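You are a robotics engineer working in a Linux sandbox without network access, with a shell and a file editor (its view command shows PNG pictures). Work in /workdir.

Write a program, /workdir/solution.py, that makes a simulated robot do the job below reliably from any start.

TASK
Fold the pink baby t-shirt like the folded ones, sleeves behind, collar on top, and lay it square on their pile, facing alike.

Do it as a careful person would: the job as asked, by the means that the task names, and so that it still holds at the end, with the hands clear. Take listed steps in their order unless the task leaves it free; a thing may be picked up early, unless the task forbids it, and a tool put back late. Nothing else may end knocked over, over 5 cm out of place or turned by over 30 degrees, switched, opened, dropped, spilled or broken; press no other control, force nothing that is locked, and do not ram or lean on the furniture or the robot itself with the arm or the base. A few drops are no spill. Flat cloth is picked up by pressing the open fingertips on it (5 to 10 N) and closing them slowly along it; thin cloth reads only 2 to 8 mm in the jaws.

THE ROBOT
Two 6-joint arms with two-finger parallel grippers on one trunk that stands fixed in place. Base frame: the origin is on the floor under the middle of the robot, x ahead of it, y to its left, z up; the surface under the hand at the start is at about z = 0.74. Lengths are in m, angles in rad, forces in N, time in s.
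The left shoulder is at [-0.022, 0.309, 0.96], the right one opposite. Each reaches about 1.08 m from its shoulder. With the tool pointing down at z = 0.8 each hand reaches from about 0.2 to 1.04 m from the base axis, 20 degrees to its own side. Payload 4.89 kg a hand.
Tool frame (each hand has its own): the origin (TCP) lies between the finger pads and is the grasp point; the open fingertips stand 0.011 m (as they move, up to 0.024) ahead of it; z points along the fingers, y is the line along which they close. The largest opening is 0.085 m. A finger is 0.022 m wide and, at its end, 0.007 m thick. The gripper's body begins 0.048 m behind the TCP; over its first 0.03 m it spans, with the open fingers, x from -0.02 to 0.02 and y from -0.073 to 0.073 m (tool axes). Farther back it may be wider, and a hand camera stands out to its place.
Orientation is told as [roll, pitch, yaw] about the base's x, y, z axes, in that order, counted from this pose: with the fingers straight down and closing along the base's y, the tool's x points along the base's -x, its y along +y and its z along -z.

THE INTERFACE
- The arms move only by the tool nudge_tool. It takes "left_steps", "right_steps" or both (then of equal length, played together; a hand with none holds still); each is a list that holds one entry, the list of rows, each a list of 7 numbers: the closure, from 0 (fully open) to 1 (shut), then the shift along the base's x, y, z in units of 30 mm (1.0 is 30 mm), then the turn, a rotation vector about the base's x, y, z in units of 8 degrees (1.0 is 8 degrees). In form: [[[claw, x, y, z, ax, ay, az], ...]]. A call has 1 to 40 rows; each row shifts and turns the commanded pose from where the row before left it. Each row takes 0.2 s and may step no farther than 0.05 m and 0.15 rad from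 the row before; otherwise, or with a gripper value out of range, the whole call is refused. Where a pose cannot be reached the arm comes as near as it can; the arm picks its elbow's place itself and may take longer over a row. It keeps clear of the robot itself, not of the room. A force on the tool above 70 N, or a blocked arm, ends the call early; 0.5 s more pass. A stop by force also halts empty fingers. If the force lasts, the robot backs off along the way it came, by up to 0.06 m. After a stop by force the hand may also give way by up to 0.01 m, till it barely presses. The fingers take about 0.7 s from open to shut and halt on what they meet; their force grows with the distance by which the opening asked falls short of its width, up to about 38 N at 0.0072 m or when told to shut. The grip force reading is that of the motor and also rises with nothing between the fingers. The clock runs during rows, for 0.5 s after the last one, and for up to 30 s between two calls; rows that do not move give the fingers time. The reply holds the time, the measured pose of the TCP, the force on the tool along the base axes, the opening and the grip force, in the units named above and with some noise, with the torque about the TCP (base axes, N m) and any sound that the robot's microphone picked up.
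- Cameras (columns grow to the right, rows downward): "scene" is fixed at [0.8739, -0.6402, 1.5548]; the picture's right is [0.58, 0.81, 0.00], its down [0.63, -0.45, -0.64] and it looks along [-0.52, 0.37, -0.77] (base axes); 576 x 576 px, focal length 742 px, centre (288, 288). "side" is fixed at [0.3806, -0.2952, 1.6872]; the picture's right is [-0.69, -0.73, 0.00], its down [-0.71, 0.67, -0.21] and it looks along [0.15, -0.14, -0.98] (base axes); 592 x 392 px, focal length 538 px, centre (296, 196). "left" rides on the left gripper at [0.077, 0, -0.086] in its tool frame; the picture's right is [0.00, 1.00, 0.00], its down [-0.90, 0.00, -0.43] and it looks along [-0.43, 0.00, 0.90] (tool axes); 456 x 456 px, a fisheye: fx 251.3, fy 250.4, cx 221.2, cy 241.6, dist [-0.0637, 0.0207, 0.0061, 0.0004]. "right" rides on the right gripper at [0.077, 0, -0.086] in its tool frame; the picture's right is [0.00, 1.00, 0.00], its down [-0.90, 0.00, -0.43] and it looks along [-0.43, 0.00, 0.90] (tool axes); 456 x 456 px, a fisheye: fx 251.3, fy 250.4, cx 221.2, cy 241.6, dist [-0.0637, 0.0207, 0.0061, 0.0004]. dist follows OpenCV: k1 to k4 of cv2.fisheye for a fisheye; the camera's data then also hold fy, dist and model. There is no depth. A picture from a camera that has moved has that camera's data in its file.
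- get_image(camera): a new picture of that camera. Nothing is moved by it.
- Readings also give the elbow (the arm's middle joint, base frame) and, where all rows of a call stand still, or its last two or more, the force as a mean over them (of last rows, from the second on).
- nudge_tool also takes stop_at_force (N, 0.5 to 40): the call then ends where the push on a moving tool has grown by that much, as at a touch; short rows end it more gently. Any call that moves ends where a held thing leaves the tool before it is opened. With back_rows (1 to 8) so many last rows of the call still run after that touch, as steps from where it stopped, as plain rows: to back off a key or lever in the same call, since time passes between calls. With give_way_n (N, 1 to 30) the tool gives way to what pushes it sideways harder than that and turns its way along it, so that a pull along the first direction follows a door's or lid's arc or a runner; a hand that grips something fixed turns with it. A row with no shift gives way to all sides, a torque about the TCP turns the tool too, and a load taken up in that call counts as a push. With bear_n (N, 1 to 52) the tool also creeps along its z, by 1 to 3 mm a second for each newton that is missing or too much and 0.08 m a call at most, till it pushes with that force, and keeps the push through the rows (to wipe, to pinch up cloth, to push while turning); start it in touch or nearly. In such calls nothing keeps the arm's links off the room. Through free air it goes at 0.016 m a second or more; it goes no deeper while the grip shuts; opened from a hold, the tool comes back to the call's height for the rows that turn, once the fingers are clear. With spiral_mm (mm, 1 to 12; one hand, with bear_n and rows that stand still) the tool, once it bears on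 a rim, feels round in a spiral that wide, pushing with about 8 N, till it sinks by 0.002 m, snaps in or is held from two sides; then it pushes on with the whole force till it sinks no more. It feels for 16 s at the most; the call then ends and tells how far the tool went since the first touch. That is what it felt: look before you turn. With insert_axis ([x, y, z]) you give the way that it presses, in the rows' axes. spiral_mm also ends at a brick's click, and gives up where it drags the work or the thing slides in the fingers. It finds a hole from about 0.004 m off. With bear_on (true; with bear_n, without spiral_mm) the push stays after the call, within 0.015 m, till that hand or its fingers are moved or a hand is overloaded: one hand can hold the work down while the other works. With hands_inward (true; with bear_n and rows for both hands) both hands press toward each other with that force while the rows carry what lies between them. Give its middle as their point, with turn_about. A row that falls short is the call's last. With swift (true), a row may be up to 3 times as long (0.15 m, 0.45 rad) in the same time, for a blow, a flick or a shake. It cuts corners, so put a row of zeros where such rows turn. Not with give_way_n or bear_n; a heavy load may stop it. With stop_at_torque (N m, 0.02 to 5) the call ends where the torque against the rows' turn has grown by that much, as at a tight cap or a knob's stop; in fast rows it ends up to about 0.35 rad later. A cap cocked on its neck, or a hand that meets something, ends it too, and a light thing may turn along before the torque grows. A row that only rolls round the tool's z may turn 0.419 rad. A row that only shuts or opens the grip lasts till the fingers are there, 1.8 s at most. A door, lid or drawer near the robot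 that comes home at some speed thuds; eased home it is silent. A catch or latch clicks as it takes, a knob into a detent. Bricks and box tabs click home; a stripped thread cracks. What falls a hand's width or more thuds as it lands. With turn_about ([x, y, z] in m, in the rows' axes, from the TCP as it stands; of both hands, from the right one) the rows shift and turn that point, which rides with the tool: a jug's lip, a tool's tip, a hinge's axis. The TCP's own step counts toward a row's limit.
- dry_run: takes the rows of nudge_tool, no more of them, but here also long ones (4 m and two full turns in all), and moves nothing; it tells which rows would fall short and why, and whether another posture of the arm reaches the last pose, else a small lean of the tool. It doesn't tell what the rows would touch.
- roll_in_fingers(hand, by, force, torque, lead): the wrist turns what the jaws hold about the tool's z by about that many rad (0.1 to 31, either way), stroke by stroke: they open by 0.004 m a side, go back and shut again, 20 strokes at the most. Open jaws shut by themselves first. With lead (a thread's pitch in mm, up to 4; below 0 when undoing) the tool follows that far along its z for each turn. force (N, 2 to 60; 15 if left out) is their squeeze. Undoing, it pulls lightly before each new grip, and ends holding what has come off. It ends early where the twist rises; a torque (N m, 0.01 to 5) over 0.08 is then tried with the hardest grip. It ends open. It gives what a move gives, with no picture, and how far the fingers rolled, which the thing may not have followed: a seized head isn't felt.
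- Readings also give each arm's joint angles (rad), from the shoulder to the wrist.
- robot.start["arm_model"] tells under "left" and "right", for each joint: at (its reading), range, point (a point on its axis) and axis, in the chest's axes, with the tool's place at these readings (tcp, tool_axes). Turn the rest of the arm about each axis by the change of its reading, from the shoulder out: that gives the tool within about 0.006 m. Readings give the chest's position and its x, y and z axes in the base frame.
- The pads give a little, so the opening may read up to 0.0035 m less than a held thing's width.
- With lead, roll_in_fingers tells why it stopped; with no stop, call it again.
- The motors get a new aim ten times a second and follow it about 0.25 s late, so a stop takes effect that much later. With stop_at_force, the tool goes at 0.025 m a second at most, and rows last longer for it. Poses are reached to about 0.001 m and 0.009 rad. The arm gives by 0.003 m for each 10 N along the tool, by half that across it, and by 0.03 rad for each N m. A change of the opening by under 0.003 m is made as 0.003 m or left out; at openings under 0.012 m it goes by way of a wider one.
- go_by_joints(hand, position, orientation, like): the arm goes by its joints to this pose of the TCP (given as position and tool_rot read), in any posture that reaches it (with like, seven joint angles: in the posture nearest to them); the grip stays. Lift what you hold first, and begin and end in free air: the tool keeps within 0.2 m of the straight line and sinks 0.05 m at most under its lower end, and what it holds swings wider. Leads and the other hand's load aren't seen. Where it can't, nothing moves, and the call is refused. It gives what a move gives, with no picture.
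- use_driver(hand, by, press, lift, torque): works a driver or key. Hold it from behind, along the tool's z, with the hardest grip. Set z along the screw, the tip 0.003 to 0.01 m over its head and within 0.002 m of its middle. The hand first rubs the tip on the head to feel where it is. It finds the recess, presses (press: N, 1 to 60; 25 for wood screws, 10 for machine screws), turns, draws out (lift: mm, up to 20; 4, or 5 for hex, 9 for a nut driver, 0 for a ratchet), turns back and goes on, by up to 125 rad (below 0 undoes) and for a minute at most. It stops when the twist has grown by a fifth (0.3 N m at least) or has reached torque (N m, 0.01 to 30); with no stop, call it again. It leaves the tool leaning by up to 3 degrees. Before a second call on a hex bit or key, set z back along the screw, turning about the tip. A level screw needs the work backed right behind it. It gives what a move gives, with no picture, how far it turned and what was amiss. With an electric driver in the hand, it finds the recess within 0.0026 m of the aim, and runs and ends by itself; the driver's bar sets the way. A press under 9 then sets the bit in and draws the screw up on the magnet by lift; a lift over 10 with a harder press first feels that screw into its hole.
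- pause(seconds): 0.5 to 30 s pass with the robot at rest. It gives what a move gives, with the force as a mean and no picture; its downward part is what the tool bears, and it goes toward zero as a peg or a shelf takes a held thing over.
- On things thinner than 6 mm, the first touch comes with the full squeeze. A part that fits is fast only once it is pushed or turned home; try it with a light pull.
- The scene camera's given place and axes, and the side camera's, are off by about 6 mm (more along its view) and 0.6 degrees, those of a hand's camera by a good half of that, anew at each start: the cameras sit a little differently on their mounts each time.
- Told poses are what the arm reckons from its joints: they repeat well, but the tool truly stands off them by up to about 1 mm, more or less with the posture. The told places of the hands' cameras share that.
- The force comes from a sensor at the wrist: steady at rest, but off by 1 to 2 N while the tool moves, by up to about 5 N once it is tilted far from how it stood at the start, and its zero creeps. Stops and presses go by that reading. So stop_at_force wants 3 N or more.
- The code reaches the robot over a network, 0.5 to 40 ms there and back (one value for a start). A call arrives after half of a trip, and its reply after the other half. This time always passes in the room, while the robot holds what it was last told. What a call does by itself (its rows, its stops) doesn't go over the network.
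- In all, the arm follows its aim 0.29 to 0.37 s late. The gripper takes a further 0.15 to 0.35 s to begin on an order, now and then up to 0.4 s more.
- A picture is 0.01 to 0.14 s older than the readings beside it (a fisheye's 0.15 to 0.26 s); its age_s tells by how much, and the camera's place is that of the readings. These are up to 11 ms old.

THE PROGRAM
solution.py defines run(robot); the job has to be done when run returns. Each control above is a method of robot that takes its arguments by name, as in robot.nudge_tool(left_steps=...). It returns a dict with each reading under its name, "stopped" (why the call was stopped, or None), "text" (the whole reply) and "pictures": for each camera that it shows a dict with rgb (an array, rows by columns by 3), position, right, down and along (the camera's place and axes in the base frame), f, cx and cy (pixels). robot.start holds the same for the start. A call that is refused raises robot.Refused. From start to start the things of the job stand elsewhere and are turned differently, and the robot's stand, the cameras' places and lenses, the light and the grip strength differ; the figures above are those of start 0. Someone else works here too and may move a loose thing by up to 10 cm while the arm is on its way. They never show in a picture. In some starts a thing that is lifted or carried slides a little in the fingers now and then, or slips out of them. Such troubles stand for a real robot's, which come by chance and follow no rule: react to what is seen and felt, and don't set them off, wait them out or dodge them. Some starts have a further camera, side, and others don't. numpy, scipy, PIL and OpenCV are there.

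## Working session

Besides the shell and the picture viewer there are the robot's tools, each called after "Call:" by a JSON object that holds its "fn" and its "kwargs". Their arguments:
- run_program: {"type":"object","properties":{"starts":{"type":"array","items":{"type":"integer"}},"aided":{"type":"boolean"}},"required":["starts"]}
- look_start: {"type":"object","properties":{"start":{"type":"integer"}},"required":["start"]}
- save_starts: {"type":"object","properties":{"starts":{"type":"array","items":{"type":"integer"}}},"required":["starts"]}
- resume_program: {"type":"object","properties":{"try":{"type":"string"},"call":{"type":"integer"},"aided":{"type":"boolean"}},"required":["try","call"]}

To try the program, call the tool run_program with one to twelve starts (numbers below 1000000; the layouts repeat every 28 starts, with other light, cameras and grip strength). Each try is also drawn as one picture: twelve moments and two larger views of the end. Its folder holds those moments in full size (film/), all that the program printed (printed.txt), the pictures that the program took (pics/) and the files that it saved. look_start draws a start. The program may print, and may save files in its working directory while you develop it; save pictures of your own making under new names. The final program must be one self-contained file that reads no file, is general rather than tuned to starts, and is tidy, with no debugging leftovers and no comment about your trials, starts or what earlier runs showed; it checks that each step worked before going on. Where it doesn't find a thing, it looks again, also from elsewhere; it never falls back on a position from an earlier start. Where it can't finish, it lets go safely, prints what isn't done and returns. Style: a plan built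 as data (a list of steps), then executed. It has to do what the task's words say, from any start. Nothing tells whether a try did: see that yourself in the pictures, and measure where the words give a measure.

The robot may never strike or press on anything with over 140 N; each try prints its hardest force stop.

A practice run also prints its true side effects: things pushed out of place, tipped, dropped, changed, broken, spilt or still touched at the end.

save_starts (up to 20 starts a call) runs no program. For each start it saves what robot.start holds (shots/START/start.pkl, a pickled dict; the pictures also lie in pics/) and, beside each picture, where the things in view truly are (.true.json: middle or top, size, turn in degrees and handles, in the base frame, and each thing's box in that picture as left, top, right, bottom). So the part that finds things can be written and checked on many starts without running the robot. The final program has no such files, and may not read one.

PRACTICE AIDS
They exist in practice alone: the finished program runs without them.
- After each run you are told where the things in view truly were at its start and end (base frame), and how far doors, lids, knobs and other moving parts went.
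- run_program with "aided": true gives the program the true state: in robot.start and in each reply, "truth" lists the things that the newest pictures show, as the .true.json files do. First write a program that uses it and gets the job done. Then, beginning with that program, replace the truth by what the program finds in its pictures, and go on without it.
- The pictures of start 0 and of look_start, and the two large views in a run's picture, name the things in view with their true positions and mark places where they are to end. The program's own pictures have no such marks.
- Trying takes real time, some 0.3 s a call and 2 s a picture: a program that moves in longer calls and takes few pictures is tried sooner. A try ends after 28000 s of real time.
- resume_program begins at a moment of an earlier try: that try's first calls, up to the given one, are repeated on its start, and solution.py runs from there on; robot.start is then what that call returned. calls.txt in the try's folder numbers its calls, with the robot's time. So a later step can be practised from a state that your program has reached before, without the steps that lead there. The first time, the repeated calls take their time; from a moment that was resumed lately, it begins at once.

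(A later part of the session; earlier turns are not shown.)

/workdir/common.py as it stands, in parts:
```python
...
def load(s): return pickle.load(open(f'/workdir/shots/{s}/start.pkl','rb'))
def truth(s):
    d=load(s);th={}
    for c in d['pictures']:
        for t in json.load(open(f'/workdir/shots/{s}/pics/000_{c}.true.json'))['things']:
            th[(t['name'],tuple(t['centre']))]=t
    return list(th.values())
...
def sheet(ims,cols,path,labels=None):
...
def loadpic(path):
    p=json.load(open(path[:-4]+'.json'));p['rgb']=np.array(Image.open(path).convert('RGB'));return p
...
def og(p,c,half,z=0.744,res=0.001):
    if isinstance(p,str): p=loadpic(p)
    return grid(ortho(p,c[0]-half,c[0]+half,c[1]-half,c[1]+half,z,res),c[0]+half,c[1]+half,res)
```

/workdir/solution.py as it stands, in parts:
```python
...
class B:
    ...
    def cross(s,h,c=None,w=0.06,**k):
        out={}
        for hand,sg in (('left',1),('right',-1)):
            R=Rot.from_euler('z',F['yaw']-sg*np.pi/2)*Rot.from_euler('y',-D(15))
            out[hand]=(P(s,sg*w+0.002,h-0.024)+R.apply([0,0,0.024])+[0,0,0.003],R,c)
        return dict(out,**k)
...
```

Call:
{"fn": "resume_program", "kwargs": {"try": "010_start9", "call": 47, "aided": true}}

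```text
start 9: the program ran to its end; ended at 119 s after 7 calls; force stops 0; side effects: none; picture: runs/011_start9/film.png
truly, at the start (base frame, m): pink baby t-shirt middle [0.643, -0.044, 0.76], its own corners (two of the hem, then the upper outer ends) [[0.583, -0.09, 0.741], [0.638, -0.121, 0.744], [0.699, -0.141, 0.741], [0.566, 0.027, 0.743]], the middle of its top edge [0.674, -0.053, 0.741], 28% lying open; folded baby t-shirt middle [0.739, 0.24, 0.79], turned -67.0 degrees; folded baby t-shirt middle [0.743, 0.237, 0.77], turned -66.0 degrees; folded baby t-shirt middle [0.746, 0.246, 0.75], turned -68.0 degrees; red tape gun middle [0.639, 0.514, 0.769], turned 10.0 degrees
truly, at the end (base frame, m): pink baby t-shirt middle [0.777, -0.182, 0.753], its own corners (two of the hem, then the upper outer ends) [[0.699, -0.125, 0.748], [0.724, -0.264, 0.747], [0.717, -0.227, 0.75], [0.731, -0.176, 0.747]], the middle of its top edge [0.696, -0.172, 0.744], 32% lying open; folded baby t-shirt middle [0.743, 0.237, 0.77], turned -66.0 degrees; folded baby t-shirt middle [0.739, 0.24, 0.79], turned -67.0 degrees; folded baby t-shirt middle [0.746, 0.246, 0.75], turned -68.0 degrees
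 t=116.3 wall=74 | l [0.8483, -0.1236, 0.7758] [-0.003, -0.267, -1.523] F[-0.3, -0.6, 2.7] o=0.0048 g=36.5 | r [0.8537, -0.2568, 0.7748] [-0.002, -0.26, 1.616] F[-0.8, -0.9, 1.2] o=0.0036 g=32.3 None
 t=117.8 wall=101 | l [0.8485, -0.1236, 0.7742] [-0.003, -0.267, -1.533] F[0.5, 0.0, 0.5] o=0.034 g=0.0 | r [0.8534, -0.2568, 0.7741] [-0.002, -0.26, 1.616] F[-0.6, -0.8, -0.1] o=0.0336 g=0.0 None
 t=118.9 wall=112 | l [0.8502, -0.1232, 0.8217] [-0.001, -0.267, -1.523] F[0.5, 0.1, -1.1] o=0.034 g=0.1 | r [0.8593, -0.2556, 0.8462] [-0.002, -0.26, 1.616] F[-0.2, -0.5, -1.0] o=0.0336 g=0.1 None
{'name': 'pink baby t-shirt', 'centre': [0.777, -0.182, 0.753], 'corners': [[0.705, -0.094, 0.767], [0.716, -0.28, 0.771], [0.853, -0.256, 0.755], [0.848, -0.096, 0.76]], 'top_z': 0.779, 'own_corners': [[0.699, -0.125, 0.748], [0.724, -0.264, 0.747], [0.717, -0.227, 0.75], [0.731, -0.176, 0.747]], 'lies_open': 0.32, 'neck': [0.696, -0.172, 0.744]}
```

```bash
cd /workdir; python3 -c "
from common import *
import glob
f=sorted(glob.glob('runs/011_start9/pics/*.png'))[-4:]
sheet([loadpic(f[0])['rgb'][200:,100:476],og(f[1],(.77,-.19),.15,res=.0008,z=.755),og(f[2],(.77,-.19),.15,res=.0008,z=.755),og(f[3],(.77,-.19),.15,res=.0008,z=.755)],4,'tmp/a.png')"
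```

```text
(no output)
```

View /workdir/tmp/a.png

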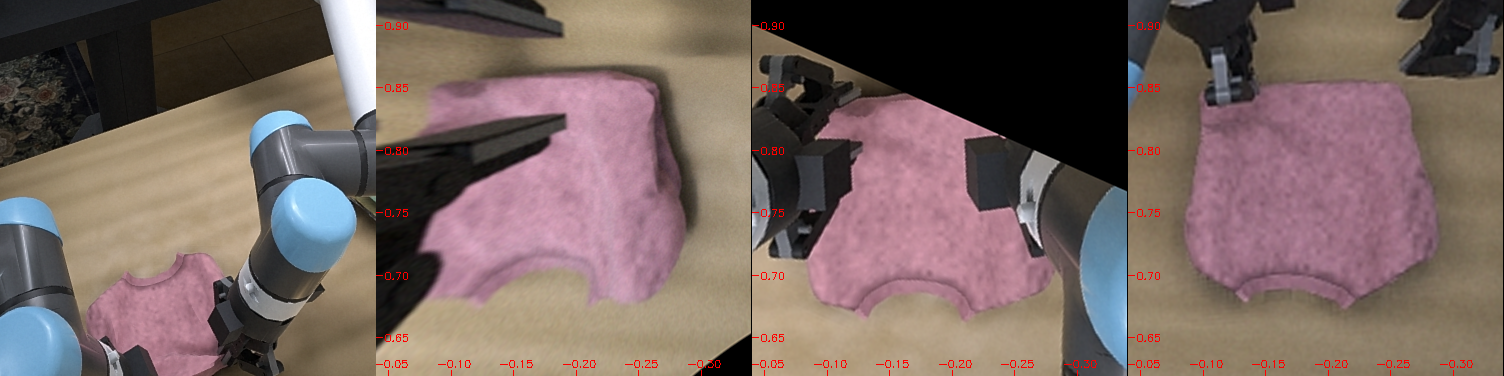

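```bash
mkdir -p /workdir/src; cd /workdir; cat > src/a_head.py <<'E'
"""Fold the pink baby t-shirt and lay it on the pile of folded ones.

Every fold is made by gravity: both hands pinch the cloth on the line of the
fold, lift it till it hangs, and lay it down so that the flap ends underneath.
Before and after each step the shirt is seen from above with a hand camera.
"""
from collections import namedtuple

import cv2
import numpy as np
from scipy import ndimage
from scipy.spatial.transform import Rotation

HANDS = ("left", "right")
SIDE = {"left": 1.0, "right": -1.0}
TABLE_Z = 0.74


class Trouble(Exception):
    """A step did not go as it should."""


def unit(angle):
    return np.stack([np.cos(angle), np.sin(angle)], -1)


def left_of(v):
    return np.stack([-v[..., 1], v[..., 0]], -1)


def heading(v):
    return np.arctan2(v[..., 1], v[..., 0])


def wrap(angle):
    return (angle + np.pi) % (2 * np.pi) - np.pi


def norm(v):
    return np.linalg.norm(v, axis=-1)
E
cat > src/b_arm.py <<'E'


# ---------------------------------------------------------------- arm model
# A pose is [x, y, z, yaw, lean x, lean y]: the place of the shut fingertips,
# the turn about the vertical, and the angle by which the fingers point aside.

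TIP = 0.024                       # shut fingertips ahead of the TCP
TIP_TO_WRIST = 0.266
UPPER_ARM, FOREARM, WRIST_LINK = 0.425, 0.392, 0.100
SHOULDER_OFFSET, WRIST_OFFSET = 0.138, 0.134
STRETCH = UPPER_ARM + FOREARM - 0.008
MOST_ROLL = 2.9
BASE = {h: np.array([0.06, 0.42 * SIDE[h], 0.96]) for h in HANDS}
PARK = {h: np.array([0.42, 0.42 * SIDE[h], 1.05, 0.0, 0.0, 0.0]) for h in HANDS}
UP = np.array([0.0, 0.0, 1.0])
FINGERS_DOWN = np.diag([-1.0, 1.0, -1.0])

# Balls that cover a hand: x, y, z from the fingertips in tool axes, radius.
HAND_BALLS = np.array([
    [0, 0, -0.030, 0.020], [0, 0.045, -0.080, 0.025], [0, -0.045, -0.080, 0.025],
    [0.077, 0, -0.110, 0.028], [-0.045, 0, -0.160, 0.028], [0, 0, -0.120, 0.042],
    [0, 0, -0.170, 0.042], [0, 0, -0.220, 0.042], [0, 0, -0.266, 0.045], [0, 0, -0.300, 0.042]])


def pose_of(xy, z, yaw, lean=(0.0, 0.0)):
    return np.array([xy[0], xy[1], z, yaw, lean[0], lean[1]])


def turn_of(pose):
    """The turn of each pose away from 'fingers straight down'."""
    flat = np.reshape(pose, (-1, 6))
    lean = np.stack([flat[:, 5], -flat[:, 4], 0 * flat[:, 4]], -1)
    return Rotation.from_rotvec(lean) * Rotation.from_rotvec(flat[:, 3:4] * UP)


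def axes_of(pose):
    return (turn_of(pose).as_matrix() @ FINGERS_DOWN).reshape(pose.shape[:-1] + (3, 3))


Posture = namedtuple("Posture", "axes wrist link inward ahead forearm_end spare roll")


def posture(hand, pose):
    """Where the wrist's joints stand, how much reach is to spare, and the last joint's angle."""
    axes = axes_of(pose)
    wrist = pose[..., :3] - TIP_TO_WRIST * axes[..., 2]
    out = (wrist - BASE[hand])[..., :2]
    swing = heading(out) + SIDE[hand] * np.arcsin(np.minimum(WRIST_OFFSET / norm(out), 1.0))
    ahead = np.stack([np.cos(swing), np.sin(swing), 0 * swing], -1)
    aside = np.cross(UP, ahead)
    link = np.cross(axes[..., 2], aside)
    link /= norm(link)[..., None]
    inward = -SIDE[hand] * aside
    forearm_end = wrist - WRIST_LINK * link - WRIST_OFFSET * inward
    span = norm(forearm_end - BASE[hand])
    roll = np.arctan2(-(link * axes[..., 1]).sum(-1), -(link * axes[..., 0]).sum(-1))
    roll = pose[..., 3] - swing + wrap(roll - pose[..., 3] + swing)
    return Posture(axes, wrist, link, inward, ahead, forearm_end,
                   np.minimum(STRETCH - span, span - 0.25), roll)


def arm_balls(hand, pose):
    """Centres and radii of balls that cover the arm, those of the hand first."""
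    p = posture(hand, pose)
    out = p.forearm_end - BASE[hand]
    span = np.clip(norm(out), 0.1, UPPER_ARM + FOREARM)
    rise = np.arctan2(out[..., 2], (out * p.ahead).sum(-1)) + np.arccos(
        np.clip((UPPER_ARM ** 2 + span ** 2 - FOREARM ** 2) / (2 * UPPER_ARM * span), -1, 1))
    elbow = BASE[hand] + UPPER_ARM * (np.cos(rise)[..., None] * p.ahead + np.sin(rise)[..., None] * UP)
    knuckle = p.wrist - WRIST_LINK * p.link
    shift = SHOULDER_OFFSET * p.inward
    bars = [(p.wrist, knuckle - 0.04 * p.link, 4, 0.045),
            (knuckle, p.forearm_end - 0.04 * p.inward, 4, 0.045),
            (p.forearm_end, elbow, 8, 0.047),
            (elbow + 1.2 * shift, BASE[hand] + shift, 6, 0.062)]
    centres = [pose[..., :3] + p.axes @ ball[:3] for ball in HAND_BALLS]
    radii = list(HAND_BALLS[:, 3])
    for a, b, count, radius in bars:
        centres += [a + (b - a) * k for k in np.linspace(0, 1, count)]
        radii += [radius] * count
    return np.stack(centres, -2), np.array(radii)


def arm_gap(left, right):
    """The least distance between the two arms."""
    (a, ra), (b, rb) = arm_balls("left", left), arm_balls("right", right)
    return (norm(a[..., :, None, :] - b[..., None, :, :]) - ra[:, None] - rb).min((-1, -2))
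E
cat > src/c_move.py <<'E'


# ------------------------------------------------------------------- motion

ROW_SHIFT, ROW_TURN = 0.030, np.radians(8)     # the units of a row
MOST_TURN = 0.14                               # rad a row
FAST, CARRY, GENTLE = 0.048, 0.040, 0.022      # m a row

# A waypoint: the poses of both hands, the step of the rows that lead there, and rows of rest.
Way = namedtuple("Way", "left right step rest", defaults=(FAST, 0))


def rows_between(start, ways):
    """The poses of both hands, row by row: an array of rows by hands by 6."""
    poses = [np.array(start)]
    for way in ways:
        a, b = poses[-1], np.array([way.left, way.right])
        turn = np.abs(b[:, 3] - a[:, 3]) + norm(b[:, 4:] - a[:, 4:])
        shift = norm(b[:, :3] - a[:, :3]) + TIP * norm(b[:, 4:] - a[:, 4:])
        count = int(np.ceil(max(shift.max() / way.step, turn.max() / MOST_TURN, 1)))
        poses += [a + (b - a) * k / count for k in range(1, count + 1)] + [b] * way.rest
    return np.array(poses)


class Hands:
    """The two arms, driven by waypoints."""

    def __init__(self, robot):
        self.robot = robot
        self.reading = robot.start
        self.claw = {h: 0.0 if self.opening(h) > 0.012 else 1.0 for h in HANDS}

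    def opening(self, hand):
        return self.reading[hand + "_opening"]

    def pose(self, hand):
        turn = Rotation.from_euler("xyz", self.reading[hand + "_tool_rot"])
        fingers = turn.apply(-UP)
        lean = fingers[:2] / np.sinc(np.arccos(np.clip(-fingers[2], -1, 1)) / np.pi)
        yaw = (Rotation.from_rotvec([-lean[1], lean[0], 0]) * turn).as_rotvec()[2]
        tip = self.reading[hand + "_position"] + TIP * fingers
        pose = pose_of(tip, tip[2], yaw, lean)
        roll = posture(hand, pose).roll
        pose[3] += wrap(roll) - roll
        return pose

    def poses(self):
        return np.array([self.pose(h) for h in HANDS])

    def call(self, rows, **options):
        steps = {h + "_steps": [np.round(r, 5).tolist()] for h, r in rows.items()}
        try:
            self.reading = self.robot.nudge_tool(**steps, **options)
        except self.robot.Refused as refusal:
            raise Trouble(f"a move was refused: {refusal}")
        DEBUG and debug_call(self, rows)

    def follow(self, ways):
        """Move both hands through the waypoints, and see that they have arrived."""
        poses = rows_between(self.poses(), ways)
        for first in range(0, len(poses) - 1, 40):
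            part = poses[first:first + 41].copy()
            rows = {}
            for i, hand in enumerate(HANDS):
                if np.ptp(poses[:, i], axis=0).max() < 1e-3 and self.claw[hand] == self.told.get(hand):
                    continue
                turn = turn_of(part[:, i])
                tcp = part[:, i, :3] + TIP * turn.apply(UP)
                rows[hand] = np.column_stack([
                    np.full(len(part) - 1, self.claw[hand]), np.diff(tcp, axis=0) / ROW_SHIFT,
                    (turn[1:] * turn[:-1].inv()).as_rotvec() / ROW_TURN])
            if rows:
                self.call(rows)
                self.told = dict(self.claw)
            if norm(self.poses()[:, :3] - part[-1, :, :3]).max() > 0.02:
                raise Trouble(f"the hands did not arrive ({self.reading['stopped']})")

    def picture(self, camera):
        return self.robot.get_image(camera=camera)["pictures"][camera]
E
cat > src/d_see.py <<'E'


# ----------------------------------------------------------------- pictures


def project(picture, points):
    """The pixels at which a camera sees these points; negative where it doesn't."""
    rel = points - np.array(picture["position"])
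    x, y, z = (rel @ np.array(picture[k]) for k in ("right", "down", "along"))
    r = np.hypot(x, y) + 1e-9
    angle = np.arctan2(r, z)
    if picture.get("model") == "fisheye":
        spread = angle * np.polyval(list(picture["dist"][::-1]) + [1.0], angle ** 2)
    else:
        spread = np.tan(np.minimum(angle, 1.0))
    pixels = np.stack([picture["cx"] + picture["f"] * spread * x / r,
                       picture["cy"] + picture.get("fy", picture["f"]) * spread * y / r], -1)
    return np.where(angle[..., None] < 0.95, pixels, -10.0).astype(np.float32)


class Grid:
    """A square of cells on the table; rows run along x, columns along y."""

    def __init__(self, centre, half, cell):
        self.cell = cell
        self.size = int(2 * half / cell)
        self.origin = np.array(centre[:2]) - half

    def places(self, cells):
        return self.origin + self.cell * np.asarray(cells)

    def all_places(self):
        return self.places(np.moveaxis(np.indices((self.size, self.size)), 0, -1))

    def sample(self, image, places, outside=0.0):
        cells = np.moveaxis((places - self.origin) / self.cell, -1, 0)
        return ndimage.map_coordinates(np.asarray(image, np.float32), cells, order=1, cval=outside)


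class TopView:
    """A picture redrawn as a map of the plane at height z."""

    def __init__(self, picture, grid, z):
        self.grid = grid
        places = grid.all_places()
        pixels = project(picture, np.dstack([places, np.full(places.shape[:2], z)]))
        rgb = cv2.GaussianBlur(picture["rgb"].astype(np.float32), (0, 0), 0.7)
        self.rgb = cv2.remap(rgb, pixels, None, cv2.INTER_LINEAR) + 1.0
        self.bright = self.rgb.mean(-1)
        self.red = np.log(self.rgb[..., 0] / self.rgb[..., 1])
        self.blue = np.log(self.rgb[..., 2] / self.rgb[..., 1])


def blobs(mask, cell, least):
    """The connected parts of a mask with at least that area, the largest first."""
    labels, count = ndimage.label(mask)
    areas = np.bincount(labels.ravel(), minlength=count + 1)[1:] * cell ** 2
    return [labels == k + 1 for k in np.argsort(-areas) if areas[k] >= least]


def rough_place(pictures, test):
    """Where most pictures show a patch of the colour that passes the test."""
    grid = Grid((0.75, 0.0), 0.75, 0.005)
    votes = sum(ndimage.binary_opening(test(TopView(p, grid, TABLE_Z + 0.04)), iterations=2).astype(float)
                for p in pictures)
    votes = ndimage.uniform_filter(votes, 25)
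    if votes.max() < 0.2:
        return None
    return grid.places(np.argwhere(blobs(votes > 0.7 * votes.max(), grid.cell, 0)[0]).mean(0))


def plainly_pink(view):
    return (view.bright > 70) & (view.red > 0.17) & (view.red < 0.6) & (view.blue > -0.02) & (view.blue < view.red)


def plainly_green(view):
    return (view.bright > 80) & (view.red < -0.07) & (view.blue < 0.03) & (view.blue > view.red - 0.03)
E
cat > src/debug.py <<'E'


import time as _time
DEBUG = True
_T0 = _time.time()
def debug_call(hands, rows):
    L = hands.reading
    n = len(next(iter(rows.values())))
    print(f"   call {n} rows t={L['time_s']} wall={_time.time()-_T0:.0f}", *[f"| {h[0]} {np.round(hands.pose(h),3).tolist()} Fz={L[h+'_contact_force'][2]} o={L[h+'_opening']}" for h in HANDS], L['stopped'] or '')
    if L['stopped'] or 'short' in L['text']: print('   TEXT', [l for l in L['text'].split('\n') if not l.startswith(('left','right','chest','time'))])
    for t in L.get('truth') or []:
        if t['name'].startswith('pink'): hands.truth = t
E
sed -i 's/        self.claw = {h: 0.0 if self.opening(h) > 0.012 else 1.0 for h in HANDS}/&\n        self.told = {}/' src/c_move.py
cat src/a_head.py src/b_arm.py src/c_move.py src/d_see.py src/debug.py > base.py
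python3 -c "
from base import *
from common import load,truth
class R: pass
for s in range(28):
    d=load(s);r=R();r.start=d;H=Hands(r)
    P=list(d['pictures'].values());P=[p for k,p in d['pictures'].items() if k!='side']
    T=truth(s);a=rough_place(P,plainly_pink);g=rough_place(P,plainly_green)
    c,_=arm_balls('right',H.pose('right'));cl,_=arm_balls('left',H.pose('left'))
    print(s,np.round(a-T[0]['centre'][:2],3),None if g is None else np.round(g,3),T[1]['centre'] if len(T)>1 else '',np.round(c[25]-d['right_elbow'],3),np.round(cl[25]-d['left_elbow'],3),round(float(posture('left',H.pose('left')).roll),2),d['left_joint angles'][6],round(float(posture('right',H.pose('right')).roll),2),d['right_joint angles'][6])
"
```

```text
0 [-0.022 -0.002] [ 0.605 -0.14 ] [0.608, -0.139, 0.79] [-0.004 -0.006  0.   ] [0.004 0.005 0.001] 0.64 0.641 0.7 -0.7
1 [-0.027 -0.015] [0.739 0.012] [0.751, 0.026, 0.79] [-0.002 -0.007  0.   ] [0.003 0.006 0.001] 0.48 0.485 0.29 -0.29
2 [-0.007  0.005] [0.736 0.195] [0.714, 0.207, 0.79] [-0.002 -0.007 -0.   ] [ 0.002  0.007 -0.   ] 0.29 0.29 0.26 -0.26
3 [-0.013 -0.008] [0.761 0.046] [0.769, 0.029, 0.79] [-0.003 -0.006  0.   ] [0.004 0.006 0.001] 0.58 0.579 0.5 -0.506
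4 [-0.009  0.003] [ 0.724 -0.118] [0.741, -0.119, 0.79] [-0.004 -0.007  0.001] [ 0.005  0.005 -0.   ] 0.68 0.675 0.64 -0.637
5 [-0.01  -0.003] [ 0.66  -0.023] [0.655, -0.02, 0.79] [-0.004 -0.005  0.   ] [0.004 0.006 0.   ] 0.55 0.552 0.68 -0.679
6 [-0.015 -0.008] [0.538 0.077] [0.528, 0.073, 0.79] [-0.003 -0.006 -0.   ] [ 0.003  0.006 -0.   ] 0.46 0.463 0.5 -0.503
7 [-0.018 -0.009] [0.911 0.256]  [-0.    -0.007  0.001] [ 0.     0.007 -0.   ] 0.11 0.11 0.01 -0.012
8 [-0.017 -0.01 ] [0.757 0.036] [0.749, 0.04, 0.79] [-0.003 -0.007 -0.   ] [0.003 0.007 0.   ] 0.39 0.394 0.38 -0.375
9 [-0.011 -0.003] [0.73  0.246] [0.739, 0.24, 0.79] [-0.001 -0.007 -0.001] [ 0.001  0.007 -0.   ] 0.08 0.082 0.13 -0.131
10 [-0.009 -0.002] [0.743 0.041] [0.724, 0.047, 0.79] [-0.003 -0.006 -0.   ] [0.003 0.006 0.001] 0.46 0.461 0.51 -0.508
11 [-0.018 -0.001] [0.852 0.24 ] [0.854, 0.266, 0.79] [-0.    -0.007 -0.   ] [ 0.002  0.006 -0.   ] 0.24 0.237 0.05 -0.054
12 [-0.009 -0.01 ] [ 0.615 -0.096] [0.617, -0.096, 0.79] [-0.005 -0.005 -0.001] [ 0.004  0.006 -0.   ] 0.62 0.616 0.79 -0.791
13 [-0.021 -0.008] [ 0.629 -0.034] [0.628, -0.042, 0.79] [-0.004 -0.006  0.   ] [ 0.005  0.005 -0.   ] 0.62 0.621 0.64 -0.642
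14 [-0.027 -0.003] [ 0.646 -0.097] [0.648, -0.103, 0.79] [-0.003 -0.006  0.   ] [ 0.004  0.006 -0.   ] 0.69 0.691 0.59 -0.593
15 [-0.012 -0.004] [ 0.585 -0.051] [0.588, -0.041, 0.79] [-0.005 -0.005  0.   ] [ 0.003  0.006 -0.   ] 0.53 0.525 0.65 -0.654
16 [-0.014 -0.005] [0.77  0.121] [0.773, 0.126, 0.79] [-0.002 -0.007  0.   ] [ 0.003  0.007 -0.   ] 0.35 0.351 0.23 -0.225
17 [-0.013  0.002] [0.604 0.011] [0.605, -0.001, 0.79] [-0.004 -0.006  0.001] [ 0.003  0.006 -0.   ] 0.53 0.529 0.6 -0.602
18 [-0.014 -0.002] [ 0.798 -0.011] [0.804, -0.017, 0.79] [-0.005 -0.006 -0.   ] [ 0.003  0.006 -0.   ] 0.47 0.464 0.67 -0.667
19 [-0.011 -0.008] [ 0.675 -0.036] [0.667, -0.047, 0.79] [-0.005 -0.005  0.   ] [ 0.004  0.005 -0.   ] 0.59 0.595 0.82 -0.824
20 [-0.034 -0.003] [0.845 0.214] [0.845, 0.216, 0.79] [ 0.    -0.007  0.   ] [0.001 0.007 0.   ] 0.13 0.131 0.02 -0.017
21 [-0.04  -0.007] [ 0.762 -0.058] [0.76, -0.039, 0.79] [-0.004 -0.006  0.001] [0.004 0.006 0.   ] 0.64 0.642 0.66 -0.665
22 [-0.026 -0.004] [0.886 0.306] [0.872, 0.314, 0.79] [ 0.001 -0.007 -0.   ] [0.001 0.007 0.   ] 0.16 0.155 -0.08 0.082
23 [-0.01   0.013] [0.826 0.364] [0.815, 0.355, 0.79] [ 0.002 -0.007 -0.   ] [ 0.001  0.007 -0.   ] 0.09 0.086 -0.2 0.199
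24 [-0.009 -0.01 ] [0.517 0.186] [0.488, 0.168, 0.79] [-0.001 -0.007 -0.   ] [-0.     0.007 -0.   ] 0.01 0.014 0.22 -0.22
25 [-0.037 -0.012] [0.83  0.018]  [-0.004 -0.007  0.   ] [0.004 0.005 0.   ] 0.59 0.588 0.54 -0.536
26 [-0.006 -0.007] [0.742 0.225] [0.733, 0.244, 0.79] [-0.    -0.007  0.   ] [0.001 0.007 0.   ] 0.09 0.089 0.14 -0.138
27 [-0.012  0.008] [ 0.641 -0.066] [0.639, -0.072, 0.79] [-0.004 -0.005 -0.   ] [ 0.005  0.005 -0.   ] 0.68 0.677 0.7 -0.698
```

```bash
cd /workdir; cat base.py > solution.py; cat >> solution.py <<'E'
def look_pose(hand, place, z, height, aside=0.0):
    yaw=heading(place-BASE[hand][:2])
    for back in np.arange(0.0,0.2,0.01):
        pose=pose_of(place+(0.04-back)*unit(yaw)+aside*left_of(unit(yaw)), z+height-0.11, yaw)
        if posture(hand,pose).spare>0.01: break
    return pose
def run(robot):
    H=Hands(robot)
    P=[p for k,p in robot.start['pictures'].items()]
    a=rough_place(P,plainly_pink);g=rough_place(P,plainly_green)
    H.follow([Way(look_pose('left',g,.8,.38,0.12),PARK['right'])]);H.picture('left')
    H.follow([Way(look_pose('left',g,.8,.27),PARK['right'])]);H.picture('left')
    H.follow([Way(PARK['left'],look_pose('right',a,.74,.44))]);H.picture('right')
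    H.follow([Way(PARK['left'],look_pose('right',a,.74,.29))]);H.picture('right')
E
```

```text
(no output)
```

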